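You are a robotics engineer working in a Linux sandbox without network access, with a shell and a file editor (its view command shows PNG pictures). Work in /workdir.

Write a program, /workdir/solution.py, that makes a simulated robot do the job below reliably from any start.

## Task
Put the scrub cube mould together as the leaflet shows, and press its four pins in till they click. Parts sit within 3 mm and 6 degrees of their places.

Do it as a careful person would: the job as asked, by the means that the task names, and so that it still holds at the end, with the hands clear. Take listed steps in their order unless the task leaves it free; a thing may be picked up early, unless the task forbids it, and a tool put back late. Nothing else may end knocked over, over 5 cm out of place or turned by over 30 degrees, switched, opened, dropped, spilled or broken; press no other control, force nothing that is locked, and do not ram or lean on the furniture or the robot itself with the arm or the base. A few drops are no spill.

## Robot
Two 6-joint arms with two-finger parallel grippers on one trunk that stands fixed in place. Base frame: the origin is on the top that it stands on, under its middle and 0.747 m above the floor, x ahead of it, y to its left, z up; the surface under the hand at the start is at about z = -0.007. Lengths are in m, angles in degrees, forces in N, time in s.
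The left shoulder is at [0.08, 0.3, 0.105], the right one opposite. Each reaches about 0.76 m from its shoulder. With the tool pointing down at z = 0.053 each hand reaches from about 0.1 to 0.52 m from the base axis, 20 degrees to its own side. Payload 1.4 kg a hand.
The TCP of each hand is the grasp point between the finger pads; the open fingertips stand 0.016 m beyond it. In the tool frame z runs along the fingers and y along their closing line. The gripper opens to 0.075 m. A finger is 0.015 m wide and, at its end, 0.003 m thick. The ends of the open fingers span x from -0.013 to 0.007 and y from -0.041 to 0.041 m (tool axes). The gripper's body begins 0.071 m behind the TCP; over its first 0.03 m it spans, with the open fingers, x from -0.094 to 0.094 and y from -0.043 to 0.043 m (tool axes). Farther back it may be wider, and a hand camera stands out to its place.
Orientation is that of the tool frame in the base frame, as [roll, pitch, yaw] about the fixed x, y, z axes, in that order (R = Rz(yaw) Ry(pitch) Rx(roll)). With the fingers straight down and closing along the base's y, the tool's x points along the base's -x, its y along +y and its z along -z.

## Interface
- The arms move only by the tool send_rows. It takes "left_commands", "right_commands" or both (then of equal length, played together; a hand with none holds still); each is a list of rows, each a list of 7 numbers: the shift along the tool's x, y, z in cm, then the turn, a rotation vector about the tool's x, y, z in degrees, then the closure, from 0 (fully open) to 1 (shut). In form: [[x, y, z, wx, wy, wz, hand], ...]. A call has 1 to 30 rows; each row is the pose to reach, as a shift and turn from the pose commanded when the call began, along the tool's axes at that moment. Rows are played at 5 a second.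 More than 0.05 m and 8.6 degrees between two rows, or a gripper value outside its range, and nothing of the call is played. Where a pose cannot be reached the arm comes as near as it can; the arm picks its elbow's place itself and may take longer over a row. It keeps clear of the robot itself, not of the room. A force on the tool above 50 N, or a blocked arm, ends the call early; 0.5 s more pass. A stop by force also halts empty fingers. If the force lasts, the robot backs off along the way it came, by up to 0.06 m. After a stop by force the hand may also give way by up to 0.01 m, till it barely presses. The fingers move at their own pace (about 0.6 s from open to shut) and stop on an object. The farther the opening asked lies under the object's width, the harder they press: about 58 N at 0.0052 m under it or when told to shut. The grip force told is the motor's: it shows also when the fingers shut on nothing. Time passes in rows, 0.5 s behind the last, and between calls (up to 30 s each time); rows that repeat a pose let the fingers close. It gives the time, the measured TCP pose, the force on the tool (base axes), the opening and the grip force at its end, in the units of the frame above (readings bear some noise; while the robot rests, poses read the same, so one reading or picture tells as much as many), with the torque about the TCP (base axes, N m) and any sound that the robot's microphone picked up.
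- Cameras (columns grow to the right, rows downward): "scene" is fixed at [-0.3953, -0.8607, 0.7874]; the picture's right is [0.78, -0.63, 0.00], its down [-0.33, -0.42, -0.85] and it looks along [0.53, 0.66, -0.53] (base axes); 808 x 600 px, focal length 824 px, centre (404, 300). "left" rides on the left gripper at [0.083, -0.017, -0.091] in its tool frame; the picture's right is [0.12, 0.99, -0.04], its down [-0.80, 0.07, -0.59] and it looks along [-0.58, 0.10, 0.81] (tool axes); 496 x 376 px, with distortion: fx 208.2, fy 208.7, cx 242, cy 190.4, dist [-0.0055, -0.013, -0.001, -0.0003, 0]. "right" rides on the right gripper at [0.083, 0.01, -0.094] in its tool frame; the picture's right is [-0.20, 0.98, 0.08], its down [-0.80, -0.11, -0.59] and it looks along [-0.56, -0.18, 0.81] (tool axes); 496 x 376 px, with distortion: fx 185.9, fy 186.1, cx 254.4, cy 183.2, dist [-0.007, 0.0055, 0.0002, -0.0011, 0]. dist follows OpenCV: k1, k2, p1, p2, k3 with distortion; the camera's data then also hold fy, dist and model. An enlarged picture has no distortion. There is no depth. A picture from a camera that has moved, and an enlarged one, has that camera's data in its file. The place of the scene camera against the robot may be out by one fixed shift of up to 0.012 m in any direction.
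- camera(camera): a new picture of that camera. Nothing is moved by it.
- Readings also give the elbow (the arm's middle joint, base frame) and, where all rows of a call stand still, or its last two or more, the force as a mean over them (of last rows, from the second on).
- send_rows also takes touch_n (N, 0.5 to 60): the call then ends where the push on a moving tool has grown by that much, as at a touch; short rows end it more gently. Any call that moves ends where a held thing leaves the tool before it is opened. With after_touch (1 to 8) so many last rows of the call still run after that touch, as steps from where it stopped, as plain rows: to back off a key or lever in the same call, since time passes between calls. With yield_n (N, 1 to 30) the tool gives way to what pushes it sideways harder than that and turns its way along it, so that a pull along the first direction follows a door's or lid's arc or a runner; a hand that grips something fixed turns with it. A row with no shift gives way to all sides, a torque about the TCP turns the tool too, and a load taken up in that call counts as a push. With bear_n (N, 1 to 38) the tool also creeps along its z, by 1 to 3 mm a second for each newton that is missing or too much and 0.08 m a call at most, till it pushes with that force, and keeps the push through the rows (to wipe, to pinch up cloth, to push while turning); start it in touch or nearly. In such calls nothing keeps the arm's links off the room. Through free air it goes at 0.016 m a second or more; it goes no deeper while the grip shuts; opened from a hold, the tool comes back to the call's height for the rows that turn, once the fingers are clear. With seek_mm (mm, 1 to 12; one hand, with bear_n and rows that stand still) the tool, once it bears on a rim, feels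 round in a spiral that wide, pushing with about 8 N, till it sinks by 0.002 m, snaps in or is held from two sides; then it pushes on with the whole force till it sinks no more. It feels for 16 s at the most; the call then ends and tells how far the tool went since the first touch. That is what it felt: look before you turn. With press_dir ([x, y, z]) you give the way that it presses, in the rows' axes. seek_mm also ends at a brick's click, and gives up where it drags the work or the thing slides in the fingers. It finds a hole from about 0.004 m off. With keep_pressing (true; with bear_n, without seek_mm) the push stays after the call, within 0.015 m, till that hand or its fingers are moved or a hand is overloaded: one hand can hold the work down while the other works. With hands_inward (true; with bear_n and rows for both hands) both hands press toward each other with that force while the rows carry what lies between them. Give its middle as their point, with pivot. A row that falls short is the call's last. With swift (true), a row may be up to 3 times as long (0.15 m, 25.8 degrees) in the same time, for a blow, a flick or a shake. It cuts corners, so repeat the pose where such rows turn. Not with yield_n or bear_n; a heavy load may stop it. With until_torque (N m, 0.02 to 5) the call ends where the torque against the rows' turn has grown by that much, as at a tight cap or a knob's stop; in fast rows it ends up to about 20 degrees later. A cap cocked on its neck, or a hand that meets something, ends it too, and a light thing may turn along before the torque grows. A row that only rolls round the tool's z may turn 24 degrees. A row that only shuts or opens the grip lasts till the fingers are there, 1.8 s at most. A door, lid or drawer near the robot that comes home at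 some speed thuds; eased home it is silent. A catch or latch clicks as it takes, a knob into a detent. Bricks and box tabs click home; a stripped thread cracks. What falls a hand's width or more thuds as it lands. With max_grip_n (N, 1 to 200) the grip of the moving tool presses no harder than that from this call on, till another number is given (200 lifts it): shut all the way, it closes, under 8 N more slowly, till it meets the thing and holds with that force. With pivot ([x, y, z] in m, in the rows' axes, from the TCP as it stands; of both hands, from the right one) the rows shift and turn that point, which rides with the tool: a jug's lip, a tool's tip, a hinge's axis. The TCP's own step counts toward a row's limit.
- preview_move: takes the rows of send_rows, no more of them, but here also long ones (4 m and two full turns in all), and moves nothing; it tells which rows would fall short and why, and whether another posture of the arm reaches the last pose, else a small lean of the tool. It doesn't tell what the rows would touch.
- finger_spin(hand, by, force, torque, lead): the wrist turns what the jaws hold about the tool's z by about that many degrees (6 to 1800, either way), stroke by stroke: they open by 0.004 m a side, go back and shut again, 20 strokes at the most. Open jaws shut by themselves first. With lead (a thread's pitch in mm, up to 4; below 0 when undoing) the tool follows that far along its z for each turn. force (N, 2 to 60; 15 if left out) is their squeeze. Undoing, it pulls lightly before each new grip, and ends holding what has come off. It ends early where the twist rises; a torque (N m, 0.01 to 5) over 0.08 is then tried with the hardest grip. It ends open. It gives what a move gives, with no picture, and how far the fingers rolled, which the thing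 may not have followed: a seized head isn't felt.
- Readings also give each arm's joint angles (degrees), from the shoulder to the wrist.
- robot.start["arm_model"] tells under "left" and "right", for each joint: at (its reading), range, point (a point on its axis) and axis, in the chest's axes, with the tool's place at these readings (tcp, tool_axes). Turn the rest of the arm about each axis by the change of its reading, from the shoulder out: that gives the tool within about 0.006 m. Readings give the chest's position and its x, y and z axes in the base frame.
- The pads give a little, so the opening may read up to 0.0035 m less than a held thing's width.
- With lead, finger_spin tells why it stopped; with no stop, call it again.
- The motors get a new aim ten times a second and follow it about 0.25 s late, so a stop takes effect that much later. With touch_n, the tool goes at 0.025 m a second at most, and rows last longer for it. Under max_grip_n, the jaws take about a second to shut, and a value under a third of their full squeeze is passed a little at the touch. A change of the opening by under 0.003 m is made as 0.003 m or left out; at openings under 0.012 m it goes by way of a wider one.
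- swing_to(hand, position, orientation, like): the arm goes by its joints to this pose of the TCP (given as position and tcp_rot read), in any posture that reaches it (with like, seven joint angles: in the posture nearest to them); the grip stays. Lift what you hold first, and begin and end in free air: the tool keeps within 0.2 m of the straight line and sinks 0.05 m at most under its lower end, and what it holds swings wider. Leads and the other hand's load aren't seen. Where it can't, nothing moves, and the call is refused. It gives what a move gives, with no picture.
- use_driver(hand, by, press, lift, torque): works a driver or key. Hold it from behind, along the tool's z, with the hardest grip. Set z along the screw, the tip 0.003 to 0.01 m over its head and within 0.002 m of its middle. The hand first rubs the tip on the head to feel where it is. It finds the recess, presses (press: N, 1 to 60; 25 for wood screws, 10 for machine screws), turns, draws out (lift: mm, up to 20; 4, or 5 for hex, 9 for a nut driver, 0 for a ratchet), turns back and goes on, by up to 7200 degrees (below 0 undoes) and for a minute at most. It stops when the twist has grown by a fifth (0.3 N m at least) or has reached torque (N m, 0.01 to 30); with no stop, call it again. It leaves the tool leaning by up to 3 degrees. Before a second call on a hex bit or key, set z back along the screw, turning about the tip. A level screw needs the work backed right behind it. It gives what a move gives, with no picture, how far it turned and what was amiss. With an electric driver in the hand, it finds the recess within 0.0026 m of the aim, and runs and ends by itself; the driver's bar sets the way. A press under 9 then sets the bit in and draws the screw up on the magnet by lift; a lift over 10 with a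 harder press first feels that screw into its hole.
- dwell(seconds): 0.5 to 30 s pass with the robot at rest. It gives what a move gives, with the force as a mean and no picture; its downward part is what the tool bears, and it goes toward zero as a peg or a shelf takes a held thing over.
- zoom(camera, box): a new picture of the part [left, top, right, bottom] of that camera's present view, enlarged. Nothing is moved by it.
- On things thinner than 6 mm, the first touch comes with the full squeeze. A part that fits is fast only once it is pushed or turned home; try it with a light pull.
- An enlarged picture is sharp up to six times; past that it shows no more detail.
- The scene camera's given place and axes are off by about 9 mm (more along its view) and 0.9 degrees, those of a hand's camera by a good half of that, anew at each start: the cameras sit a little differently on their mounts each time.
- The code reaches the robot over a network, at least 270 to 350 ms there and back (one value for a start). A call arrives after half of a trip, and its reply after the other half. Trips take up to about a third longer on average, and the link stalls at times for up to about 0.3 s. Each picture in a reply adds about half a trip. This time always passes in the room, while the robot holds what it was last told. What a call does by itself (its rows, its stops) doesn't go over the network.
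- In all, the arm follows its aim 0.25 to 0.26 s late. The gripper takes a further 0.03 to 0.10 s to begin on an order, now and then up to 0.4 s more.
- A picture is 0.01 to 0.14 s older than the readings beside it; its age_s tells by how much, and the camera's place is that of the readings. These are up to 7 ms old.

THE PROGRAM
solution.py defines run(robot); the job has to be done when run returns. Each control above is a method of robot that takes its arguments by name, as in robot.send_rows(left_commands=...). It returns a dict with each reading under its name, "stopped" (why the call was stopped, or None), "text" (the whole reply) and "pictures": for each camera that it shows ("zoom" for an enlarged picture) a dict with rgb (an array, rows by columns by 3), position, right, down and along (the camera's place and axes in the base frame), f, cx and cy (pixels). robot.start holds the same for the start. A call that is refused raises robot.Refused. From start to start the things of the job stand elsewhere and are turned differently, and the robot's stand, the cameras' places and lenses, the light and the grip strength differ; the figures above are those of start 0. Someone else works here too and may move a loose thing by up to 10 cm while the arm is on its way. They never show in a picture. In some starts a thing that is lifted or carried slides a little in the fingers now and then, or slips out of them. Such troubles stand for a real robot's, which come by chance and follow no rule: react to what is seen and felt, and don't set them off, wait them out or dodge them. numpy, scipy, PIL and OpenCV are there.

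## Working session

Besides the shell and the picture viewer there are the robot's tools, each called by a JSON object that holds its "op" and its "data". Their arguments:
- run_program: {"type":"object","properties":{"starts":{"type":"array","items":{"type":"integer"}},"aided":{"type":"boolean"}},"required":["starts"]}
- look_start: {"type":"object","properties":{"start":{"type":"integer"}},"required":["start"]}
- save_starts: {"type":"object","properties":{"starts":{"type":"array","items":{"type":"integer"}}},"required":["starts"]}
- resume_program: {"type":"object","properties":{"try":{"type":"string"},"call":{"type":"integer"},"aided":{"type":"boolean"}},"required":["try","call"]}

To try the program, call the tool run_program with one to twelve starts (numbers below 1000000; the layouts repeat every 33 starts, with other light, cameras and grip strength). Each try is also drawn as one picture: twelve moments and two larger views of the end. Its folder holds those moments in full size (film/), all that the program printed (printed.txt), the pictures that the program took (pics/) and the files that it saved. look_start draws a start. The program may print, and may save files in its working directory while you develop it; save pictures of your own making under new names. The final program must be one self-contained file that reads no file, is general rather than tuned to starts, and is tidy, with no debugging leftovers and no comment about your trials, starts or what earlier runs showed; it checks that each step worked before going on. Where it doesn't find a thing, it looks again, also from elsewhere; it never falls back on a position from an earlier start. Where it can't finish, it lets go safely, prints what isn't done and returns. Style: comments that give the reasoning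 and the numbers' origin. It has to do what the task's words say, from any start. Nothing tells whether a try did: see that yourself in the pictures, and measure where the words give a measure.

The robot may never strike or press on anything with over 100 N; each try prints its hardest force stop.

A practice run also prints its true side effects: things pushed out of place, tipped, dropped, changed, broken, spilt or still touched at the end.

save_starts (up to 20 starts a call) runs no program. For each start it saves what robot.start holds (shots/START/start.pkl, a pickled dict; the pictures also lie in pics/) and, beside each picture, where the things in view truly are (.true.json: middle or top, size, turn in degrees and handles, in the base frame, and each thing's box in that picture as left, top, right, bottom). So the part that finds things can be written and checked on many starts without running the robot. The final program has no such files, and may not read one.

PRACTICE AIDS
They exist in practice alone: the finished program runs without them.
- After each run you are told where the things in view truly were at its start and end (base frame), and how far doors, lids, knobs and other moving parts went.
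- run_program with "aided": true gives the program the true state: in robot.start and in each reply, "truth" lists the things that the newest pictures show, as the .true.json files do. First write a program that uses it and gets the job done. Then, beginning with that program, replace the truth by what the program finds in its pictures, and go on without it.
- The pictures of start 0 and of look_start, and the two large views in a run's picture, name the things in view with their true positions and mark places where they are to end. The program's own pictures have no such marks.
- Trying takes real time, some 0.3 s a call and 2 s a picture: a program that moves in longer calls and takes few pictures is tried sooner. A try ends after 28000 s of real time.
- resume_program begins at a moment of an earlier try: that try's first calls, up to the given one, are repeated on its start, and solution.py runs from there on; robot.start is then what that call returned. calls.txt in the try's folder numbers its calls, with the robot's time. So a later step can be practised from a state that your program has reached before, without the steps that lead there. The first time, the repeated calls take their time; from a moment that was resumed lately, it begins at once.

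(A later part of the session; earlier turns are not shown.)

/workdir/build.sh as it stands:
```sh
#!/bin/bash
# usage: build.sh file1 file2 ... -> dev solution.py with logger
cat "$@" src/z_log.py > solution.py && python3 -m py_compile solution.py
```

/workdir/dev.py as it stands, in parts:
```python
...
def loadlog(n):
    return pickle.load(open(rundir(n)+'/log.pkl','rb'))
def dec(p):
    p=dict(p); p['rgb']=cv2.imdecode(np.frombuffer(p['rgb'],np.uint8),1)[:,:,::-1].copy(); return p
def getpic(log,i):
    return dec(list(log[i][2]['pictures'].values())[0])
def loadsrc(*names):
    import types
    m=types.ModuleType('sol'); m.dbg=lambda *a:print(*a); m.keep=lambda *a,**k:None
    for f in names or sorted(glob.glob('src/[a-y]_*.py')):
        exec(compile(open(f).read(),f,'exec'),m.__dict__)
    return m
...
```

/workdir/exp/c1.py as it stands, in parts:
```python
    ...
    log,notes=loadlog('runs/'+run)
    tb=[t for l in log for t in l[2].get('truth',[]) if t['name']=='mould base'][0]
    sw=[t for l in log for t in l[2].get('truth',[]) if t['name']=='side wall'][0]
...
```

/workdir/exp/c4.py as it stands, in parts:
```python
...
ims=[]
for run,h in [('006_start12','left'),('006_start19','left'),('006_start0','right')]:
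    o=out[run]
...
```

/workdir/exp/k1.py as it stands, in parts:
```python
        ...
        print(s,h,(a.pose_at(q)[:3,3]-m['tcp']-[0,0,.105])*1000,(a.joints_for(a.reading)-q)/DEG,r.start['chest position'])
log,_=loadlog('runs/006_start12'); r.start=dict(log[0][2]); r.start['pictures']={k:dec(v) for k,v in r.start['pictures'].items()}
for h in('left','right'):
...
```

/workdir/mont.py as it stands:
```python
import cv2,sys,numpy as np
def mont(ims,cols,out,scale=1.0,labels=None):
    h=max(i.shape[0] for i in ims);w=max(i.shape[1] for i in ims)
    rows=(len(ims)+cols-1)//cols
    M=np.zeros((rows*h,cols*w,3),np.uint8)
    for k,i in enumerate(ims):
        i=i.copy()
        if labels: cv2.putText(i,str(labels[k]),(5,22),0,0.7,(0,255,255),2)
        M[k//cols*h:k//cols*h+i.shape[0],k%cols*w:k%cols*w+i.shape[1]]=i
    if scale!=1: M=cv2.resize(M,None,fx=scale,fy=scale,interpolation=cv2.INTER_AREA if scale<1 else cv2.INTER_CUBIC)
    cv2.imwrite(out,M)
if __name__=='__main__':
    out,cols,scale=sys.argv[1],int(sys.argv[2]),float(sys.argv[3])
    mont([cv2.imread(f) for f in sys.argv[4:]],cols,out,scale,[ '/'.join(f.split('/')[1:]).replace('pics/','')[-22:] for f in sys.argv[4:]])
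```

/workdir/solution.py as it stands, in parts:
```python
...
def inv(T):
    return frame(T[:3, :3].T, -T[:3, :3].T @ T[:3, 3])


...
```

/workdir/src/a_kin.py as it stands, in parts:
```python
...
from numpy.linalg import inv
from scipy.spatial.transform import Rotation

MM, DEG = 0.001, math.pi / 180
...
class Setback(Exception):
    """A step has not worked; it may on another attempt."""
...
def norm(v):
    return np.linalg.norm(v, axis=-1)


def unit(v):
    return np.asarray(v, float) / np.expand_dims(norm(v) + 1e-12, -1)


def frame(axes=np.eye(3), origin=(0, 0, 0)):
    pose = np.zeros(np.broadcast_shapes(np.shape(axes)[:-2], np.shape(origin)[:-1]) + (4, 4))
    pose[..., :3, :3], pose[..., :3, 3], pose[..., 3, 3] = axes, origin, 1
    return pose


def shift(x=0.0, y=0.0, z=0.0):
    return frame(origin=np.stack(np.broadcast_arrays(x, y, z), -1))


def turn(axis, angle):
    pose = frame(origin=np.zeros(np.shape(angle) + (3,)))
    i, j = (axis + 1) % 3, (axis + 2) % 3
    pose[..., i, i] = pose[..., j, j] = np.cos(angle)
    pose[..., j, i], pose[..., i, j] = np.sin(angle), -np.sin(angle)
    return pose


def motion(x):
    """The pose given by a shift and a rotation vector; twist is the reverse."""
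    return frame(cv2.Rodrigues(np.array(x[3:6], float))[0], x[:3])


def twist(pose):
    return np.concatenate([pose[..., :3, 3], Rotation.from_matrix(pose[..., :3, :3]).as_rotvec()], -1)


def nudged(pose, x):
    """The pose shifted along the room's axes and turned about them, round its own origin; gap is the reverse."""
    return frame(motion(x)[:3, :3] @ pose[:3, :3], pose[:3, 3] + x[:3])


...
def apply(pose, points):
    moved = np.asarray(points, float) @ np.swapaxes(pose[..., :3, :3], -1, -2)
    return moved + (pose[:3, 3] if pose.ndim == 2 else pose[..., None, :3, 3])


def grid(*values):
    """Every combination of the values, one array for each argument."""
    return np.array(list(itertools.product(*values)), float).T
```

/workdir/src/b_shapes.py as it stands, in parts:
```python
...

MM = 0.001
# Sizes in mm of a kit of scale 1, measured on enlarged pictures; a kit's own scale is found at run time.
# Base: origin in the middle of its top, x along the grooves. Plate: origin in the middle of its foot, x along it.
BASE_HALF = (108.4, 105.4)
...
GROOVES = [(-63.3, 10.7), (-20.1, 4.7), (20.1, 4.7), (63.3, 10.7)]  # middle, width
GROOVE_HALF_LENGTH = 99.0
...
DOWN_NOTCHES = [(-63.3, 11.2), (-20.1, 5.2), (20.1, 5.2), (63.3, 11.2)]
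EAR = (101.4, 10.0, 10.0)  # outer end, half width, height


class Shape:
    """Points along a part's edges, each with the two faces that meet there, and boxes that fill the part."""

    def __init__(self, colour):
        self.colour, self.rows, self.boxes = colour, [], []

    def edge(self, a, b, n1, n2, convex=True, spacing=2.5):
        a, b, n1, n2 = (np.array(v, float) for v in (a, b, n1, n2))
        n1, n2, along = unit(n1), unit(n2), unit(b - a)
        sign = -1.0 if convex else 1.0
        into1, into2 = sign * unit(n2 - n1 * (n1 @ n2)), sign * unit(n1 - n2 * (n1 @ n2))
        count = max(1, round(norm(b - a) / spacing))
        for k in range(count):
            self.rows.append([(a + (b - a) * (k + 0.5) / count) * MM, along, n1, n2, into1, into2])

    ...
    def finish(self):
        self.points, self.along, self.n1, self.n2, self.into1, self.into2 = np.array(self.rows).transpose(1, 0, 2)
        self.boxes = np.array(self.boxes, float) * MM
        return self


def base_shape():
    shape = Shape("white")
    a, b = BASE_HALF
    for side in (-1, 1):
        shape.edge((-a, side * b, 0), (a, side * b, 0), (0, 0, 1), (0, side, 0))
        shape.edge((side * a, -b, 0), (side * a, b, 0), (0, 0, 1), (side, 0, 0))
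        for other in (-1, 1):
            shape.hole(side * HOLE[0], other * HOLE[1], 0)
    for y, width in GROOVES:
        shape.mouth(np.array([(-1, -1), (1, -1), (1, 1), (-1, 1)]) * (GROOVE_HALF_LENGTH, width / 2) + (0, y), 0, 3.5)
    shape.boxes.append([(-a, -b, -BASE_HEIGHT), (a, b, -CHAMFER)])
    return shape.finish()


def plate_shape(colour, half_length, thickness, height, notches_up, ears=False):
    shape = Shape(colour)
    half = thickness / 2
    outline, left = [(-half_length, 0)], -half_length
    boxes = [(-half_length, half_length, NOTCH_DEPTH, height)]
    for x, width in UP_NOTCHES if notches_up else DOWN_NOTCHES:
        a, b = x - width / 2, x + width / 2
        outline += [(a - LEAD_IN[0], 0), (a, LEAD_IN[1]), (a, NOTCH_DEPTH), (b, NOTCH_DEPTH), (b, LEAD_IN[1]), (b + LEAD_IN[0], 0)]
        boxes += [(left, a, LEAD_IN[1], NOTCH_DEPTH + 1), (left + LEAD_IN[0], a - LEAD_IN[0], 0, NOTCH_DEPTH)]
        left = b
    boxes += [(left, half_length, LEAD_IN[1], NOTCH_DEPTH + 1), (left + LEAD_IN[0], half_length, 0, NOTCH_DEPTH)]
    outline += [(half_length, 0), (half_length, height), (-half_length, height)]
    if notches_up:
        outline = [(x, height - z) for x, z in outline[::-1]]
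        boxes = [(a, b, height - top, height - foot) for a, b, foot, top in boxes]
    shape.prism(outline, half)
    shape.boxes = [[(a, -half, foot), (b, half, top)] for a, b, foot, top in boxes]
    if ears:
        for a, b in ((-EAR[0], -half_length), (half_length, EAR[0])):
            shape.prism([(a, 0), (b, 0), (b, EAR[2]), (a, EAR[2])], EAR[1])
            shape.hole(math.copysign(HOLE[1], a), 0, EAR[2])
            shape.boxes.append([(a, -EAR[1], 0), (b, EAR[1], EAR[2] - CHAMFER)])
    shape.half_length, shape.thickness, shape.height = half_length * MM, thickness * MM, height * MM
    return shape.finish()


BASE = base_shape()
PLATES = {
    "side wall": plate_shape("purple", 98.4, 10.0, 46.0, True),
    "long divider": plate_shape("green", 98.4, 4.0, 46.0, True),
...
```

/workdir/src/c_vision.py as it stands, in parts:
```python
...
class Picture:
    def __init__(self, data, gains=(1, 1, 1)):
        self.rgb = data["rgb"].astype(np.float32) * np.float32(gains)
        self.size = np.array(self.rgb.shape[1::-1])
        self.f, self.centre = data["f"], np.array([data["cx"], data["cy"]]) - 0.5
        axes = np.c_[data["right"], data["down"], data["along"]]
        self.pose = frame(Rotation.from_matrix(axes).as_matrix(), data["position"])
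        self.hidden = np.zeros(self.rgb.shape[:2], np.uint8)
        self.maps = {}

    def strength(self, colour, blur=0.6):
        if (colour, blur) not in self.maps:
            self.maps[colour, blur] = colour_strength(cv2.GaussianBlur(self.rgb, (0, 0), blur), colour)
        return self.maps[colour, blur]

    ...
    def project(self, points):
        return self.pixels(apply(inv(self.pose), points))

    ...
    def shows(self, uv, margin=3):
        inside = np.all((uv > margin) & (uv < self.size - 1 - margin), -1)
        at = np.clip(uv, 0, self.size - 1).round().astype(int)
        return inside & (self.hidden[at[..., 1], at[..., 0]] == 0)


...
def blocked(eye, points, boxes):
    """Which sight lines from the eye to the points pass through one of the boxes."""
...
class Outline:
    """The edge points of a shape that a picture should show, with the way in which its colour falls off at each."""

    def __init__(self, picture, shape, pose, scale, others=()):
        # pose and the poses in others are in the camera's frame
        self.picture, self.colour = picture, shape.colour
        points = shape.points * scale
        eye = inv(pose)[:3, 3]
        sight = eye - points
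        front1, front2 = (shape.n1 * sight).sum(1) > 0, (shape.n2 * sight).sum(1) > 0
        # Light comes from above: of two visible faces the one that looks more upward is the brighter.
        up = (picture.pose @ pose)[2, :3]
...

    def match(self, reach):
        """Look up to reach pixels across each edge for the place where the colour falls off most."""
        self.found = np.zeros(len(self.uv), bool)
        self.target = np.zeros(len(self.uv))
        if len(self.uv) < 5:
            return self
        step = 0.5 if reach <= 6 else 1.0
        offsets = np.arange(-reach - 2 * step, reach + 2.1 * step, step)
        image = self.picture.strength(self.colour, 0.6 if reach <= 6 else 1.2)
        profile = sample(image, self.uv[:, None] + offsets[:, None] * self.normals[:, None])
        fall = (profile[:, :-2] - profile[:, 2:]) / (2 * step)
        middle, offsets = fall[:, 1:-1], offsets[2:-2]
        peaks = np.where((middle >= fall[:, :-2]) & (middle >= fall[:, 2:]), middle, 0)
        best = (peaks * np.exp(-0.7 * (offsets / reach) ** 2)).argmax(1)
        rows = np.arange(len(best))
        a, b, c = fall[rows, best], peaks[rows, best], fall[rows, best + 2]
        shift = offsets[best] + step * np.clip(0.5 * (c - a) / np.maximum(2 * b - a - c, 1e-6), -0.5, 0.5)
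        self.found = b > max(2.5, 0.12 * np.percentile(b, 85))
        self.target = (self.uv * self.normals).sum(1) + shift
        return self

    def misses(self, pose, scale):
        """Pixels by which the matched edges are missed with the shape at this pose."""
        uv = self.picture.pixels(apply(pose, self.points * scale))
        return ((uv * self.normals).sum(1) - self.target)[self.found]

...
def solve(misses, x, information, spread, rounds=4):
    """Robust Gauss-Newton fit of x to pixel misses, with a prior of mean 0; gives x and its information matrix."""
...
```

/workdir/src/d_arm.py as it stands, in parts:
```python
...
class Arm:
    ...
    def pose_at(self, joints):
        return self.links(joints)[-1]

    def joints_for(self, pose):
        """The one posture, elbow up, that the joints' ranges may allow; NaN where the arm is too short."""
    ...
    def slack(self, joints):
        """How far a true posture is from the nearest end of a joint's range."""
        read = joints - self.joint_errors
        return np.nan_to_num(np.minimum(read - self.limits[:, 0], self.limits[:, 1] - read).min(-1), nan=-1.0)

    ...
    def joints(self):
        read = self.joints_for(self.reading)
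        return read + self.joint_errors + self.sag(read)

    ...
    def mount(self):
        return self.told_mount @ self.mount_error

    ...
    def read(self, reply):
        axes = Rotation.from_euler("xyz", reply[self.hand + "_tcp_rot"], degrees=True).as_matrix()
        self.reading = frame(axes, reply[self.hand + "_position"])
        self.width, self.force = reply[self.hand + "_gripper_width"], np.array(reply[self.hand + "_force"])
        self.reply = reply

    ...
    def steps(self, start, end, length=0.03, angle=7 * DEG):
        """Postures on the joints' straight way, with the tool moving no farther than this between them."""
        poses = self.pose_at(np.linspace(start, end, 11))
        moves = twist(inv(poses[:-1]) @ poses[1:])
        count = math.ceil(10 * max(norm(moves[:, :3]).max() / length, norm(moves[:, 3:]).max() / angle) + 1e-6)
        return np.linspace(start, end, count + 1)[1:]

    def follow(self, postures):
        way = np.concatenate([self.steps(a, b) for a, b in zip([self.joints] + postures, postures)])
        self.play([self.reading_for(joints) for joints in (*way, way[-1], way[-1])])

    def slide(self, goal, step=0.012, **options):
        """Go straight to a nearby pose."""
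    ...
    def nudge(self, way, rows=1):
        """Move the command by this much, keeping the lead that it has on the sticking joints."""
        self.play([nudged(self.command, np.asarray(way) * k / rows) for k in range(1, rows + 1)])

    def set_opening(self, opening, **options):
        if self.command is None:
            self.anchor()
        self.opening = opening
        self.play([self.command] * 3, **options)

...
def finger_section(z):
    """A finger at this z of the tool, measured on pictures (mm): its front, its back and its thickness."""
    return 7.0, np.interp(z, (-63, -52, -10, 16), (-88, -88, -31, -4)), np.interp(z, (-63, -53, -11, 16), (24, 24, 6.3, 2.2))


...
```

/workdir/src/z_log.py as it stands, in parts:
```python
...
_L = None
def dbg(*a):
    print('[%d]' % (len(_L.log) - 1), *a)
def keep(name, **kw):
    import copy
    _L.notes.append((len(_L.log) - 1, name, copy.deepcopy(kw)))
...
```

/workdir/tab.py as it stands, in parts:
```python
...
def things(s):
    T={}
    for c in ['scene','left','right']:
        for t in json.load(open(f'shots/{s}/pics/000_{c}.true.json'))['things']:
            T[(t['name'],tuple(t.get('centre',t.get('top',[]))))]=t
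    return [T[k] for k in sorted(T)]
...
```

```bash
cd /workdir && cat > src/e_room.py <<'EOF'


# ---------------------------------------------------------------- keeping clear

FAR = 0.03  # clearances beyond this aren't told apart
SLACK = 2 * DEG  # kept from the joints' ends, for corrections
# Spheres round the arm's links (link, x, y, z, radius), from pictures of the robot.
LINK_SPHERES = [(0, 0, 0, -0.06, 0.05), (1, 0, 0, 0, 0.055), (1, 0, 0, 0.07, 0.045), (1, 0, 0, 0.14, 0.045),
                (1, 0, 0, 0.2, 0.045), (2, 0.01, 0, 0.02, 0.06), (2, 0.1, 0, 0.06, 0.04), (2, 0.17, 0, 0.06, 0.04),
                (3, 0, 0, 0, 0.048), (3, 0.068, 0, -0.074, 0.042), (4, 0, 0, 0, 0.04), (5, 0, 0, -0.055, 0.036)]
# What stands in the same place at every start, as (pose, low corner, high corner): the post between the arms, the
# arms' foot plates, and a leaning wall in front of the leaflet and the other things at the back of the table.
FIXTURES = [(shift(), (-0.3, -0.055, -0.1), (0.055, 0.055, 1.0)),
            (shift(0.06, 0.3), (-0.045, -0.11, -0.1), (0.045, 0.11, 0.022)),
            (shift(0.06, -0.3), (-0.045, -0.11, -0.1), (0.045, 0.11, 0.022)),
            (shift(x=0.47) @ turn(Y, 25 * DEG), (0, -1, -0.1), (0.5, 1, 0.6))]


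def gripper_spheres(arm, width):
    """Spheres (x, y, z, radius) that fill the fingers, the gripper's body and the camera, in the tool's frame."""
    spheres = [(x, y, -77, 17) for x in (-78, -54, -30, -6) for y in (-28, 0, 28)]
    for side, z in itertools.product((-1, 1), (15, 12, 9, 6, 3, 0, -4, -8, -13, -19, -27, -37, -50)):
        front, back, thickness = finger_section(z)
        r = thickness / 2
        spheres += [(x, side * (width / 2 / MM + r), z, r)
                    for x in np.linspace(back + r, front - r, 1 + math.ceil((front - back - 2 * r) / max(4.5, 2.5 * r)))]
    camera = arm.mount[:3, 3] / MM
    spheres += [(*(camera - 8 * arm.mount[:3, Z]), 25), (50, camera[Y] / 2, -112, 18), (15, 0, -112, 18)]
    return np.array(spheres) * MM


def arm_spheres(arm, joints, width, load=np.zeros((0, 4))):
    """Centres (posture, sphere, xyz) and radii of the spheres round the arm and its load, the arm's own first."""
    links, at_tool = arm.links(joints), np.r_[gripper_spheres(arm, width), load]
    centres = [apply(links[sphere[0]], [sphere[1:4]]) for sphere in LINK_SPHERES] + [apply(links[-1], at_tool[:, :3])]
    return np.concatenate(centres, 1), np.r_[[sphere[4] for sphere in LINK_SPHERES], at_tool[:, 3]]


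def clearance(arm, joints, width, boxes, load=np.zeros((0, 4))):
    """For each posture, the least distance of the arm, from its forearm on, and its load to the boxes."""
    centres, radii = arm_spheres(arm, joints, width, load)
    own, own_radii, centres, radii = centres[:, :5], radii[:5], centres[:, 7:], radii[7:]
    distances = np.full(centres.shape[:2], FAR)
    for k in range(5):
        distances = np.minimum(distances, norm(centres - own[:, k, None]) - radii - own_radii[k])
    radii = np.broadcast_to(radii, distances.shape)
    bottoms = centres[..., Z] - radii - FAR
    for pose, low, high in boxes:
        near = bottoms < apply(pose, grid(*zip(low, high)).T)[:, Z].max()
        local = apply(inv(pose), centres[near])
        beyond = np.maximum(low - local, local - high)
        signed = norm(np.maximum(beyond, 0)) + np.minimum(beyond.max(1), 0)
        distances[near] = np.minimum(distances[near], signed - radii[near])
    return distances.min(1, initial=FAR)


def load_of(arm):
    return np.zeros((0, 4)) if arm.held is None else arm.held.spheres(arm.hold)


def route(arm, goal, boxes):
    """The corners of a clear way to the goal posture: the straight one, else the shortest of many detours."""
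    start, load = arm.joints, load_of(arm)
    ends = clearance(arm, np.array([start, goal]), arm.width, boxes, load)
    random = np.random.default_rng(0)
    ways = [[goal]]
    for size in np.linspace(4, 45, 400) * DEG:
        aside = size * random.normal(size=6) * (0.5, 1, 1, 1, 0.5, 0.5)
        first, last = np.sort(random.uniform(-0.3, 1.3, 2)).clip(0, 1)
        corners = [start + share * (goal - start) + aside for share in (first, last)]
        ways.append([*np.clip(corners, *(arm.limits + (SLACK, -SLACK)).T + arm.joint_errors), goal])
    for wanted, growth in ((0.02, 0.2), (0.008, 0.05)):
        for way in ways:
            postures = np.concatenate([arm.steps(a, b, 0.008, 3 * DEG) for a, b in zip([start] + way, way)])
            gone = 0.008 * growth * np.arange(len(postures))
            needed = np.minimum(wanted, np.minimum(ends[0] + gone, ends[1] + gone[::-1]) - 2 * MM)
            if all(np.all(clearance(arm, postures[part], arm.width, boxes, load) > needed[part])
                   for part in (slice(0, None, 5), slice(None))):
                return way
    raise Setback(f"no clear way for the {arm.hand} arm")


def pointing_down(heading, lean=0.0, roll=0.0):
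    """The tool's axes with its camera's side toward the heading; a lean swings the fingertips to that side."""
    return turn(Z, heading) @ turn(X, math.pi + roll) @ turn(Y, lean)


def viewpoints(arm, target, distances, boxes):
    """Clear postures that show the target just beyond the fingertips, and the sight line from each."""
    heading, lean, roll, distance = grid(np.arange(0, 360, 15) * DEG, np.arange(-20, 51, 14) * DEG,
                                         np.arange(-28, 29, 14) * DEG, distances)
    sight = np.array([-math.sin(29 * DEG), 0, math.cos(29 * DEG)])
    poses = shift(*target) @ pointing_down(heading, lean, roll) @ frame(origin=-arm.mount[:3, 3] - np.outer(distance, sight))
    postures, sights = arm.joints_for(poses), poses[:, :3, :3] @ sight
    good = np.flatnonzero((arm.slack(postures) > 2 * SLACK) & (sights[:, Z] < -0.7))
    good = good[clearance(arm, postures[good], arm.width, boxes, load_of(arm)) > 0.02]
    if not len(good):
        raise Setback(f"the {arm.hand} camera can't be brought to look there")
    return postures[good], sights[good]
EOF
cat > exp/k2.py <<'EOF'
import sys,time; sys.path.insert(0,'.')
from dev import *
S=loadsrc(); globals().update({k:v for k,v in S.__dict__.items() if k[0]!='_'})
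class R: pass
r=R(); r.start=pickle.load(open(f'shots/0/start.pkl','rb'))
np.set_printoptions(precision=2)
boxes=FIXTURES+[(shift(),(-1,-1,-1),(1,1,0.075))]
for h in ('left','right'):
    a=Arm(r,h); print(clearance(a,a.joints[None],.075,boxes))
    for tg in [(.29,-.3,0),(.29,-.03,0),(.29,.1,0),(.29,.23,0),(.3,.35,0),(.3,.5,0),(.15,.3,0),(.2,.62,0)]:
      for d in (.2,.26,.32):
        t=time.time()
        try:
            q,s=viewpoints(a,tg,[d],boxes); k=s[:,2].argmin(); t1=time.time(); w=route(a,q[k],boxes)
            print(h,tg,d,len(q),s[k,2].round(2),(q[k]/DEG).round(),len(w),'%.2f %.2f'%(t1-t,time.time()-t1))
        except Setback as e: print(h,tg,d,e)
EOF
python3 exp/k2.py
```

```text
[0.02]
left (0.29, -0.3, 0) 0.2 the left camera can't be brought to look there
left (0.29, -0.3, 0) 0.26 4 -0.96 [ 54.  60.  29.  71.  57. 101.] 3 0.00 0.02
left (0.29, -0.3, 0) 0.32 14 -0.91 [46. 60. 27. 78. 40. 91.] 3 0.00 0.02
left (0.29, -0.03, 0) 0.2 the left camera can't be brought to look there
left (0.29, -0.03, 0) 0.26 67 -0.99 [  72.   19.   85.   69.  111. -110.] 3 0.01 0.02
left (0.29, -0.03, 0) 0.32 59 -0.99 [  71.   21.   69.   83.  111. -111.] 1 0.01 0.01
left (0.29, 0.1, 0) 0.2 the left camera can't be brought to look there
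left (0.29, 0.1, 0) 0.26 99 -0.99 [  63.   -0.  108.   68.  112. -102.] 3 0.01 0.02
left (0.29, 0.1, 0) 0.32 67 -0.99 [  62.    1.   93.   81.  111. -104.] 1 0.01 0.01
left (0.29, 0.23, 0) 0.2 the left camera can't be brought to look there
left (0.29, 0.23, 0) 0.26 106 -0.99 [  65.  -30.  138.   66.  125. -102.] 1 0.01 0.01
left (0.29, 0.23, 0) 0.32 30 -0.99 [ 68. -29. 123.  81. 126. -98.] 1 0.00 0.01
left (0.3, 0.35, 0) 0.2 the left camera can't be brought to look there
left (0.3, 0.35, 0) 0.26 109 -0.99 [  35.  -29.  137.   65.  125. -102.] 1 0.01 0.01
left (0.3, 0.35, 0) 0.32 34 -0.99 [ 38. -28. 123.  80. 126. -98.] 1 0.00 0.01
left (0.3, 0.5, 0) 0.2 the left camera can't be brought to look there
left (0.3, 0.5, 0) 0.26 99 -0.99 [-72. -21. 133.  55.  56. 112.] 3 0.01 0.02
left (0.3, 0.5, 0) 0.32 87 -0.99 [-74. -21. 119.  70.  56. 110.] 1 0.01 0.01
left (0.15, 0.3, 0) 0.2 the left camera can't be brought to look there
left (0.15, 0.3, 0) 0.26 the left camera can't be brought to look there
left (0.15, 0.3, 0) 0.32 the left camera can't be brought to look there
left (0.2, 0.62, 0) 0.2 the left camera can't be brought to look there
left (0.2, 0.62, 0) 0.26 92 -0.99 [-85.   6. 100.  71.  68.  95.] 3 0.01 0.02
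left (0.2, 0.62, 0) 0.32 85 -0.99 [-98.  -5. 106.  73.  54.  99.] 3 0.01 0.02
[0.02]
right (0.29, -0.3, 0) 0.2 the right camera can't be brought to look there
right (0.29, -0.3, 0) 0.26 91 -0.99 [-27. -27. 129.  71.  69. 110.] 1 0.01 0.01
right (0.29, -0.3, 0) 0.32 26 -0.99 [-24. -25. 114.  83.  70. 112.] 1 0.00 0.01
right (0.29, -0.03, 0) 0.2 the right camera can't be brought to look there
right (0.29, -0.03, 0) 0.26 67 -0.99 [ 33.   3. 105.  65.  69. 109.] 1 0.01 0.01
right (0.29, -0.03, 0) 0.32 70 -0.99 [ 34.   4.  90.  78.  69. 110.] 1 0.01 0.01
right (0.29, 0.1, 0) 0.2 the right camera can't be brought to look there
right (0.29, 0.1, 0) 0.26 34 -0.99 [  74.   34.   64.   76.  111. -107.] 3 0.01 0.02
right (0.29, 0.1, 0) 0.32 59 -0.99 [37. 26. 71. 78. 54. 99.] 1 0.01 0.01
right (0.29, 0.23, 0) 0.2 the right camera can't be brought to look there
right (0.29, 0.23, 0) 0.26 4 -0.96 [  76.   49.   40.   72.  108. -104.] 3 0.00 0.02
right (0.29, 0.23, 0) 0.32 28 -0.96 [ 59.  44.  38.  80.  72. 104.] 1 0.00 0.01
right (0.3, 0.35, 0) 0.2 the right camera can't be brought to look there
right (0.3, 0.35, 0) 0.26 the right camera can't be brought to look there
right (0.3, 0.35, 0) 0.32 3 -0.88 [ 84.  62.  18.  68. 123. -97.] 3 0.00 0.02
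right (0.3, 0.5, 0) 0.2 the right camera can't be brought to look there
right (0.3, 0.5, 0) 0.26 the right camera can't be brought to look there
right (0.3, 0.5, 0) 0.32 the right camera can't be brought to look there
right (0.15, 0.3, 0) 0.2 the right camera can't be brought to look there
right (0.15, 0.3, 0) 0.26 2 -0.96 [ 73.  55.  30.  76.  72. 103.] 3 0.00 0.02
right (0.15, 0.3, 0) 0.32 14 -0.96 [65. 51. 32. 80. 55. 95.] 1 0.00 0.01
right (0.2, 0.62, 0) 0.2 the right camera can't be brought to look there
right (0.2, 0.62, 0) 0.26 the right camera can't be brought to look there
right (0.2, 0.62, 0) 0.32 the right camera can't be brought to look there
```

```bash
cd /workdir && python3 - <<'EOF'
s=open('src/b_shapes.py').read()
s=s.replace("MM = 0.001\n","")
s=s.replace('''    def __init__(self, colour):
        self.colour, self.rows, self.boxes = colour, [], []
''','''    def __init__(self, name, colour, scale):
        self.name, self.colour, self.unit = name, colour, scale * MM
        self.rows, self.boxes = [], []
''')
s=s.replace("(k + 0.5) / count) * MM, along","(k + 0.5) / count) * self.unit, along")
s=s.replace('''        self.boxes = np.array(self.boxes, float) * MM
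''','''        self.boxes = np.array(self.boxes, float) * self.unit
        self.low, self.high = self.boxes[:, 0].min(0), self.boxes[:, 1].max(0)
''')
s=s.replace('''def base_shape():
    shape = Shape("white")''','''def base_shape(scale):
    shape = Shape("base", "white", scale)''')
s=s.replace('''def plate_shape(colour, half_length, thickness, height, notches_up, ears=False):
    shape = Shape(colour)''','''def plate_shape(name, scale):
    colour, half_length, thickness, height, notches_up, ears = PLATES[name]
    shape = Shape(name, colour, scale)''')
s=s.replace("half_length * MM, thickness * MM, height * MM","np.array([half_length, thickness, height]) * shape.unit")
s=s[:s.index("\n\nBASE = base_shape()")]
s=s.replace('''# outer end, half width, height
''','''# outer end, half width, height
# In the leaflet's order: colour, half length, thickness, height, whether the notches open upward, whether it has ears.
PLATES = {"side wall": ("purple", 98.4, 10.0, 46.0, True, False), "long divider": ("green", 98.4, 4.0, 46.0, True, False),
          "end wall": ("blue", 75.3, 10.0, 36.0, False, True), "cross divider": ("yellow", 75.3, 4.0, 36.0, False, False)}
''')
open('src/b_shapes.py','w').write(s)

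s=open('src/c_vision.py').read()
a=s.index("    def __init__(self, picture, shape, pose, scale"); b=s.index("    def match(self")
s=s[:a]+'''    def __init__(self, picture, shape, pose, others=()):
        self.picture, self.colour = picture, shape.colour
        eye = apply(inv(pose), picture.pose[:3, 3])
        sight = eye - shape.points
        front1, front2 = (shape.n1 * sight).sum(1) > 0, (shape.n2 * sight).sum(1) > 0
        # Light comes from above: of two visible faces the one that looks more upward is the brighter.
        brighter = (shape.n1 - shape.n2) @ pose[Z, :3]
        convex = (shape.into1 * shape.n2).sum(1) < 0
        use = np.where(front1 & front2, np.abs(brighter) > 0.5, (front1 | front2) & convex)
        points = apply(pose, shape.points)
        index = np.flatnonzero(use & picture.shows(picture.project(points)))
        index = index[~blocked(eye, shape.points[index], shape.boxes)]
        for other, other_pose in others:
            # Other parts are taken a little thick, as an edge right beside one can't be told from that part's own.
            boxes = other.boxes + np.array([[-MM], [MM]]) * (other.name != "base")
            index = index[~blocked(apply(inv(other_pose), picture.pose[:3, 3]), apply(inv(other_pose), points[index]), boxes)]
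        self.points, points = shape.points[index], points[index]
        self.uv = picture.project(points)
        into = np.where(np.where(front1 & front2, brighter > 0, front1)[:, None], shape.into1, shape.into2)
        along, into = (picture.project(points + MM * way[index] @ pose[:3, :3].T) - self.uv for way in (shape.along, into))
        normals = unit(along[:, ::-1] * (1, -1))
        self.normals = normals * np.where((normals * into).sum(1) > 0, -1, 1)[:, None]

'''+s[b:]
a=s.index("    def misses(self")
s=s[:a]+'''    def misses(self, pose):
        """Pixels by which the matched edges are missed with the shape at this pose."""
        return ((self.picture.project(apply(pose, self.points)) * self.normals).sum(1) - self.target)[self.found]


# Pixels. Neighbouring points of an edge err alike, so each counts for less than its own scatter of 0.3 would say.
EDGE_NOISE = 1.2


def fit(pictures, members, guess, doubts, reach, others=()):
    """Lay the edges of a rigid group of shapes on those in the pictures.

    members and others are lists of (shape, pose), the members' poses in the group's frame; others only hide things.
    doubts tells how far the guess may be out along and about its own axes (mm, degrees), reach how far from the
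    guess edges are looked for (mm). Gives the group's pose and the share of its edges that were found there.
    """
    prior = np.diag((np.array(doubts) * np.repeat([MM, DEG], 3)) ** -2.0)
    pixels = reach * MM * max(picture.f / norm(picture.pose[:3, 3] - guess[:3, 3]) for picture in pictures)
    reaches = [*np.geomspace(max(pixels, 3), 2.5, 2 + round(2 * math.log(max(pixels, 3) / 2.5))), 2.5]
    x = np.zeros(6)
    for pixels in reaches:
        placed = [(shape, guess @ motion(x) @ offset) for shape, offset in members]
        outlines = [(Outline(picture, *placed[i], [*placed[:i], *placed[i + 1:], *others]).match(pixels), members[i][1])
                    for picture in pictures for i in range(len(members))]

        def misses(x):
            pose = guess @ motion(x)
            return np.concatenate([outline.misses(pose @ offset) for outline, offset in outlines])

        for _ in range(3):
            missed = misses(x)
            slopes = np.stack([(misses(x + step) - missed) / 1e-6 for step in 1e-6 * np.eye(6)])
            weighted = slopes / (1 + (2.5 * missed / pixels) ** 2) ** 2 / EDGE_NOISE ** 2
            x -= np.linalg.solve(weighted @ slopes.T + prior, weighted @ missed + prior @ x)
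    keep("fit", x=x, uv=[(o.picture.index, o.uv, o.found) for o, _ in outlines])
    return guess @ motion(x), np.sum(np.abs(misses(x)) < 1.2) / max(20, sum(len(outline.uv) for outline, _ in outlines))


def sweep(picture, image, height, pitch, yaws, respond, count):
    """Search a level plane of the table for a pattern, at these yaws.

    respond gets the image laid on the plane, pitch apart and NaN where unseen, and scores each place. Gives the best
    places, well apart, as (score, pose).
    """
    seen = np.where(picture.hidden > 0, np.nan, image).astype(np.float32)
    table = grid(np.arange(TABLE[0][X], TABLE[1][X], 0.02), np.arange(TABLE[0][Y], TABLE[1][Y], 0.02), [height]).T
    table = table[picture.shows(picture.project(table))]
    peaks = []
    for yaw in yaws if len(table) else ():
        corners = apply(turn(Z, -yaw), table)
        plane = turn(Z, yaw) @ frame(origin=corners.min(0) - (0.02, 0.02, 0))
        to_camera = (inv(picture.pose) @ plane)[:3, [X, Y, 3]] * (pitch, pitch, 1)
        to_pixels = np.array([[picture.f, 0, picture.centre[0]], [0, picture.f, picture.centre[1]], [0, 0, 1]]) @ to_camera
        size = ((np.ptp(corners[:, :2], axis=0) + 0.04) / pitch).astype(int)
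        scores = respond(cv2.warpPerspective(seen, to_pixels, size, flags=cv2.INTER_LINEAR | cv2.WARP_INVERSE_MAP,
                                             borderValue=math.nan))
        rows, columns = np.nonzero((scores == cv2.dilate(scores, np.ones((9, 25)))) & (scores > 0.4 * scores.max()))
        places = apply(plane, np.c_[columns, rows, 0 * rows] * pitch)
        on_table = np.all((places[:, :2] > TABLE[0]) & (places[:, :2] < TABLE[1]), 1)
        peaks += zip(scores[rows, columns][on_table], places[on_table], itertools.repeat(yaw))
    best = []
    for score, place, yaw in sorted(peaks, key=lambda peak: -peak[0]):
        if len(best) < count and all(np.any(np.abs(apply(inv(pose), place)[:2]) > (0.03, 0.008)) for _, pose in best):
            best.append((score, shift(*place) @ turn(Z, yaw)))
    return best


TABLE = ((0.05, -0.6), (0.5, 0.75))  # the part of the table that the arms reach, short of the leaflet
'''
s=s.replace('''        self.maps = {}
''','''        self.maps = {}
        self.index = dbg_index()
''')
open('src/c_vision.py','w').write(s)
s=open('src/z_log.py').read()
s=s.replace("def keep(","def dbg_index():\n    return len(_L.log) - 1\ndef keep(")
open('src/z_log.py','w').write(s)
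s=open('dev.py').read()
s=s.replace("m.keep=lambda *a,**k:None","m.notes=[]; m.keep=lambda n,**k:m.notes.append((0,n,k)); m.dbg_index=lambda:0")
open('dev.py','w').write(s)
EOF
cat > src/f_find.py <<'EOF'


# ---------------------------------------------------------------- finding things

def find_base(picture, shape, height):
    """The pose of the bare base, wherever the picture shows it, or None."""
    pitch = 4 * MM
    white = picture.strength("white", 1.0)
    white = np.clip(white / np.percentile(white, 97), 0.5, 1)

    def respond(flat):
        flat, scores = np.nan_to_num(flat, nan=0.75), []
        for size in (0.9, 1.0, 1.1):
            x, y = np.abs(np.meshgrid(*[np.arange(-35, 36) * pitch / shape.unit / size] * 2))
            beyond = np.maximum(x - BASE_HALF[0], y - BASE_HALF[1])
            grooves = (x < GROOVE_HALF_LENGTH) & np.any([np.abs(y - middle) < 5 for middle, _ in GROOVES], 0)
            top, border = (beyond < 0) & ~grooves, (beyond > 0) & (beyond < 14)
            pattern = 2 * top / top.sum() - border / border.sum() - grooves / grooves.sum()
            scores.append(cv2.filter2D(flat, -1, pattern.astype(np.float32), borderType=cv2.BORDER_REPLICATE))
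        return np.max(scores, 0)

    for _, guess in sweep(picture, white, height, pitch, np.arange(-180, 0, 4) * DEG, respond, 3):
        pose, share = fit([picture], [(shape, np.eye(4))], guess, (10, 10, 30, 4, 4, 4), 14)
        pose, share = fit([picture], [(shape, np.eye(4))], pose, (10, 10, 30, 4, 4, 4), 7)
        dbg("base share", round(share, 2))
        if share > 0.82:
            return pose
    return None


def calibrate(arm, sightings, base, scale, doubts):
    """Fit the arm's joint and camera errors, the base's pose and the kit's scale to sightings of the base.

    A sighting is a read posture and the pose that a base of scale 1 has in the camera. doubts tells how far the given
    base (x, y, z, yaw) and scale may be out. Gives the base, the scale and the worst miss in standard deviations.
    """
    postures, seen = (np.array(values) for values in zip(*sightings))
    postures = postures + [arm.sag(posture) for posture in postures]
    # The spread of the joints' zeros and of the camera's seat from one start to another.
    spreads = np.r_[doubts, [0.8 * DEG] * 3, [2.5 * DEG] * 3, [3 * MM] * 3, [0.35 * DEG] * 3]

    def misses(x):
        x = x * spreads
        cameras = arm.pose_at(postures + x[5:11]) @ arm.told_mount @ motion(x[11:])
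        found = cameras @ frame(seen[:, :3, :3], seen[:, :3, 3] * (scale + x[4]))
        return twist(inv(nudged(base, np.r_[x[:3], 0, 0, x[3]])) @ found) / np.repeat([0.8 * MM, 0.2 * DEG], 3)

    x = least_squares(lambda x: np.r_[misses(x).ravel(), x], np.zeros(len(spreads)), loss="soft_l1", f_scale=2.0).x
    worst, x = np.abs(misses(x)).max(), x * spreads
    arm.joint_errors, arm.mount_error = x[5:11], motion(x[11:])
    return nudged(base, np.r_[x[:3], 0, 0, x[3]]), scale + x[4], worst
EOF
sed -i 's/^from scipy.spatial.transform import Rotation/from scipy.optimize import least_squares\nfrom scipy.spatial.transform import Rotation/' src/a_kin.py
cat >> dev.py <<'EOF'
class Replay:
    """a fake robot that hands out logged pictures"""
    def __init__(s,log):
        s.log=log; s.start=dict(log[0][2]); s.start['pictures']={k:dec(v) for k,v in s.start['pictures'].items()}
    def zoom(s,**k): return {'pictures':{'zoom':getpic(s.log,s.i)}}
    def look(s,arm,i):
        j=i
        while 'left_position' not in s.log[j][2]: j-=1
        arm.read(s.log[j][2]); s.i=i; p=arm.look(); p.index=i; return p
def truth(log,name,upto=None):
    for l in log[:upto][::-1] if upto else log:
        t=[t for t in l[2].get('truth',[]) if t['name']==name]
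        if t: return t
def drawfit(im,note,k=1,index=None):
    for i,uv,found in note['uv']:
        if index is None or i==index:
            for p,f in zip(uv,found): cv2.circle(im,tuple(np.int32(((p+0.5)*k-0.5)*16)),10,(0,255,0) if f else (0,0,255),-1,cv2.LINE_AA,4)
EOF
cat > exp/k3.py <<'EOF'
import sys,time; sys.path.insert(0,'.')
from dev import *
S=loadsrc(); globals().update({k:v for k,v in S.__dict__.items() if k[0]!='_'})
np.set_printoptions(precision=2); sh=[]; S.dbg=lambda *a:sh.append(a[1])
B=base_shape(1)
for run in ['006_start12','006_start0','006_start19']:
    log,_=loadlog('runs/'+run); R=Replay(log); print(truth(log,'mould base'))
    for h in('left','right'):
        a=Arm(R,h); sight=[]; t=time.time(); sh.clear()
        for i,l in enumerate(log):
            if l[0]=='zoom' and l[1]['camera']==h:
                p=R.look(a,i); pose=find_base(p,B,0.013)
                if pose is not None: sight.append((a.joints_for(a.reading),inv(p.pose)@pose)); last=pose
        print(len(sight),np.array(sh),time.time()-t)
        base=shift(*last[:2,3],0.013)@turn(Z,math.atan2(last[1,0],last[0,0]))
        for sub in (sight,sight[:7],sight[-7:],sight[-14:-7]):
            b,s,w=calibrate(a,sub,base,1.0,(.05,.05,.006,.2,.05))
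            print('  ',b[:3,3]*1000,'%.4f %.1f'%(s,w),a.joint_errors/DEG,twist(a.mount_error)/np.repeat([MM,DEG],3))
EOF
python3 exp/k3.py
```

```text
[{'name': 'mould base', 'centre': [0.292, -0.023, 0.007], 'size': [0.217, 0.211, 0.018], 'yaw': -94.0, 'tilt': 0, 'foot_top_z': [-0.002, 0.016]}]
29 [0.98 0.99 0.99 0.96 0.99 0.99 1.   1.   0.98 0.98 1.   0.99 0.99 0.98 1.   0.99 0.99 0.98 0.82 0.67 0.45 1.   0.97 0.91 0.98 0.98 1.   0.99 0.95 0.99 0.99 0.98] 8.895360708236694
   [288.64 -26.02  15.56] 1.0060 2.9 [-0.03 -0.36  0.   -0.27 -1.73 -1.32] [-0.59  3.58 -2.92  0.48 -0.56 -0.28]
   [288.73 -25.36  12.13] 1.0056 1.7 [-0.03 -0.62  0.22 -0.29 -1.65 -0.68] [-0.03  0.74  0.48  0.38 -0.54 -0.33]
   [287.17 -24.67  14.72] 1.0028 1.7 [-0.03 -0.54  0.42 -0.42 -1.86 -1.57] [-0.4   3.44 -3.15  0.42 -0.51 -0.26]
   [286.53 -25.17  19.28] 1.0021 3.2 [-0.03 -0.84  0.17  0.05 -1.94 -1.56] [-1.79  4.05 -3.38  0.36 -0.47 -0.19]
30 [0.95 0.99 0.96 0.97 0.98 0.99 0.98 0.99 0.98 0.91 0.98 0.99 0.95 0.99 0.96 0.98 1.   1.   0.93 0.99 0.99 0.97 0.99 0.97 0.96 0.99 0.98 0.49 0.92 0.97 0.97] 9.106505632400513
   [288.73 -25.22  15.08] 1.0023 2.5 [-0.01 -0.68  0.39  0.28  0.56 -1.4 ] [-3.4   0.65 -3.61 -0.27 -0.09 -0.02]
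   [289.34 -24.77  12.23] 1.0050 1.4 [-0.01 -0.42 -0.01  0.48  0.58 -1.26] [-3.92 -1.41 -1.74 -0.23 -0.05  0.02]
   [288.47 -25.38  16.83] 0.9941 1.6 [-0.01 -0.72  0.7   0.05  0.63 -1.56] [-2.53  2.01 -4.19 -0.26 -0.04  0.  ]
   [288.78 -24.45  15.31] 1.0016 1.8 [-0.01 -0.62 -0.04  0.6   0.53 -1.59] [-3.63 -0.38 -2.87 -0.26 -0.14 -0.07]
[{'name': 'mould base', 'centre': [0.283, -0.015, 0.002], 'size': [0.204, 0.198, 0.017], 'yaw': -92.0, 'tilt': 0, 'foot_top_z': [-0.007, 0.01]}]
26 [0.99 1.   0.99 1.   0.45 0.45 0.42 1.   1.   1.   0.99 0.99 0.99 1.   1.   0.99 1.   0.99 1.   1.   0.99 1.   0.32 0.33 0.23 1.   0.99 0.49 0.41 0.34 0.98 1.   1.   1.   0.99 0.43 0.31 0.27] 9.560172080993652
   [285.72 -17.23   9.72] 0.9479 1.9 [-0.02 -0.62 -0.02 -0.8  -0.14  2.29] [  0.4    1.16 -12.69  -0.11   0.1    0.  ]
   [286.06 -17.08   4.22] 0.9462 1.6 [-0.02 -0.58 -0.47 -0.35 -0.03  2.4 ] [ 0.55 -3.31 -6.36 -0.16  0.01 -0.08]
   [284.45 -16.65  11.45] 0.9326 1.8 [-0.02 -0.9   0.17 -0.69 -0.3   1.98] [ -0.32   0.61 -10.49  -0.11   0.13   0.06]
   [286.66 -16.29   6.85] 0.9455 1.0 [-0.01 -0.65 -0.26 -0.45 -0.12  2.55] [ 0.72 -1.71 -8.67 -0.12  0.16  0.03]
30 [0.99 1.   1.   0.99 0.99 1.   1.   0.99 1.   1.   1.   1.   0.98 0.99 1.   0.99 0.99 1.   0.98 0.99 0.99 1.   0.96 0.98 1.   0.98 1.   1.   0.98 1.  ] 9.392026662826538
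   [277.16 -17.87  12.15] 0.9475 2.1 [-0.01 -0.51 -0.11  1.61  0.39 -2.72] [ 2.43 -1.99 -1.38 -0.5   0.18  0.02]
   [277.84 -17.37  11.56] 0.9516 1.3 [-0.01 -0.35 -0.22  1.5   0.47 -2.66] [ 2.29 -1.7  -1.85 -0.4   0.26  0.06]
   [277.06 -18.14  12.99] 0.9497 1.6 [-0.01 -0.72 -0.1   1.78  0.34 -2.71] [ 2.63 -1.85 -1.26 -0.59  0.11 -0.03]
   [276.28 -18.05  12.53] 0.9473 1.5 [-0.01 -0.64  0.04  1.56  0.33 -3.03] [ 2.64 -1.41 -1.95 -0.45  0.19  0.01]
[{'name': 'mould base', 'centre': [0.288, 0.003, 0.003], 'size': [0.213, 0.208, 0.018], 'yaw': -91.0, 'tilt': 0, 'foot_top_z': [-0.006, 0.012]}]
30 [0.96 0.97 0.98 1.   0.94 1.   1.   1.   0.98 1.   0.99 0.98 0.98 0.99 0.99 1.   0.98 0.99 0.99 0.99 0.99 0.98 0.98 1.   0.98 0.99 0.98 0.99 0.99 0.96] 9.530455350875854
   [280.17   4.14  15.09] 0.9938 3.3 [ 0.03 -0.76  0.38  1.64  1.91  5.  ] [-1.92  1.32 -1.92  0.13  0.13  0.1 ]
   [281.16   4.45  11.67] 0.9969 1.8 [ 0.03 -0.63  0.42  1.59  2.12  5.78] [-0.88 -0.02 -0.56  0.07 -0.03 -0.09]
   [278.9    3.54  15.63] 0.9905 2.9 [ 0.03 -0.75  0.38  1.59  1.83  4.56] [-3.12  1.33 -2.25  0.12  0.13  0.15]
   [281.71   3.38  13.79] 0.9919 2.1 [ 0.03 -0.26  0.11  1.51  1.96  5.44] [-1.23  1.   -1.78  0.08  0.19  0.12]
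30 [1.   0.97 0.99 0.98 0.97 1.   0.99 0.99 0.99 0.99 0.99 1.   1.   0.98 0.97 0.99 0.99 0.99 1.   0.98 1.   0.98 1.   0.97 0.98 1.   0.95 1.   0.97 1.  ] 9.609459638595581
   [281.18  -0.82  12.61] 0.9905 1.9 [-0.01 -0.97  0.53  0.72  0.46 -2.6 ] [-0.83  0.69 -1.86  0.27  0.48  0.37]
   [281.55  -0.03  10.84] 0.9940 1.9 [-0.01 -0.74  0.09  0.87  0.48 -2.25] [-1.08 -0.52 -1.09  0.26  0.48  0.39]
   [280.98  -0.48  13.38] 0.9867 1.6 [-0.01 -0.98  0.32  0.88  0.35 -2.51] [-0.77 -0.04 -1.28  0.17  0.35  0.28]
   [281.36  -0.96  13.02] 0.9885 1.2 [-0.01 -0.96  0.34  0.97  0.46 -2.52] [-0.8   0.4  -1.17  0.21  0.47  0.37]
```

```bash
cd /workdir && cat > exp/e5.py <<'EOF'


def run(robot):
    arms = [Arm(robot, h) for h in ("left", "right")]
    boxes = FIXTURES + [(shift(), (-1, -1, -1), (1, 1, 0.075))]
    B = base_shape(1)
    park = np.array([-75, -20, 100, 70, 90, 0]) * DEG
    def go(a, q): a.follow(route(a, q, boxes))
    go(arms[1], park)
    for a in arms:
        q, s = viewpoints(a, (0.29, 0.1, 0), [0.32], boxes)
        go(a, q[s[:, 2].argmin()])
        base = find_base(a.look(), B, 0.013)
        q, s = viewpoints(a, base[:3, 3], [0.24, 0.26], boxes)
        go(a, q[s[:, 2].argmin()])
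        a.look()
        for w in (0.075, 0.03, 0.0):
            a.set_opening(w); dbg(w, a.width)
            a.look(grid((0.007,), (-0.045, 0.045), (0.02, -0.03)).T)
            if w == 0.03:
                uv = a.lens.pixels(apply(inv(a.mount), [0, 0, 0.008])); robot.zoom(camera=a.hand, box=[int(v) for v in (*(uv - (41, 31)), *(uv + (41, 31)))])
        if a.hand == "left":
            yaw = math.atan2(base[1, 0], base[0, 0]) + math.pi
            T = shift(*base[:2, 3], 0.06) @ pointing_down(yaw)
            a.follow([a.joints_for(shift(z=0.05) @ T), a.joints_for(T)])
            try:
                for k in range(30):
                    a.nudge((0, 0, -0.003, 0, 0, 0))
                    lag = gap(a.command, a.reading)
                    dbg(a.reading[:3, 3] / MM, lag[:3] / MM, (a.joints_for(a.reading) - a.joints_for(a.command)) / DEG, a.force, a.reply["left_wrist_torque"])
                    keep("press", cmd=a.command, reading=a.reading, F=a.force, M=a.reply["left_wrist_torque"])
                    if norm(a.force) > 30: break
                a.look()
            except Setback as e: dbg(e)
            a.slide(shift(z=0.05) @ T)
        a.set_opening(0.075)
        go(a, park)
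EOF
./build.sh src/[a-f]_*.py exp/e5.py
```

```text
(no output)
```

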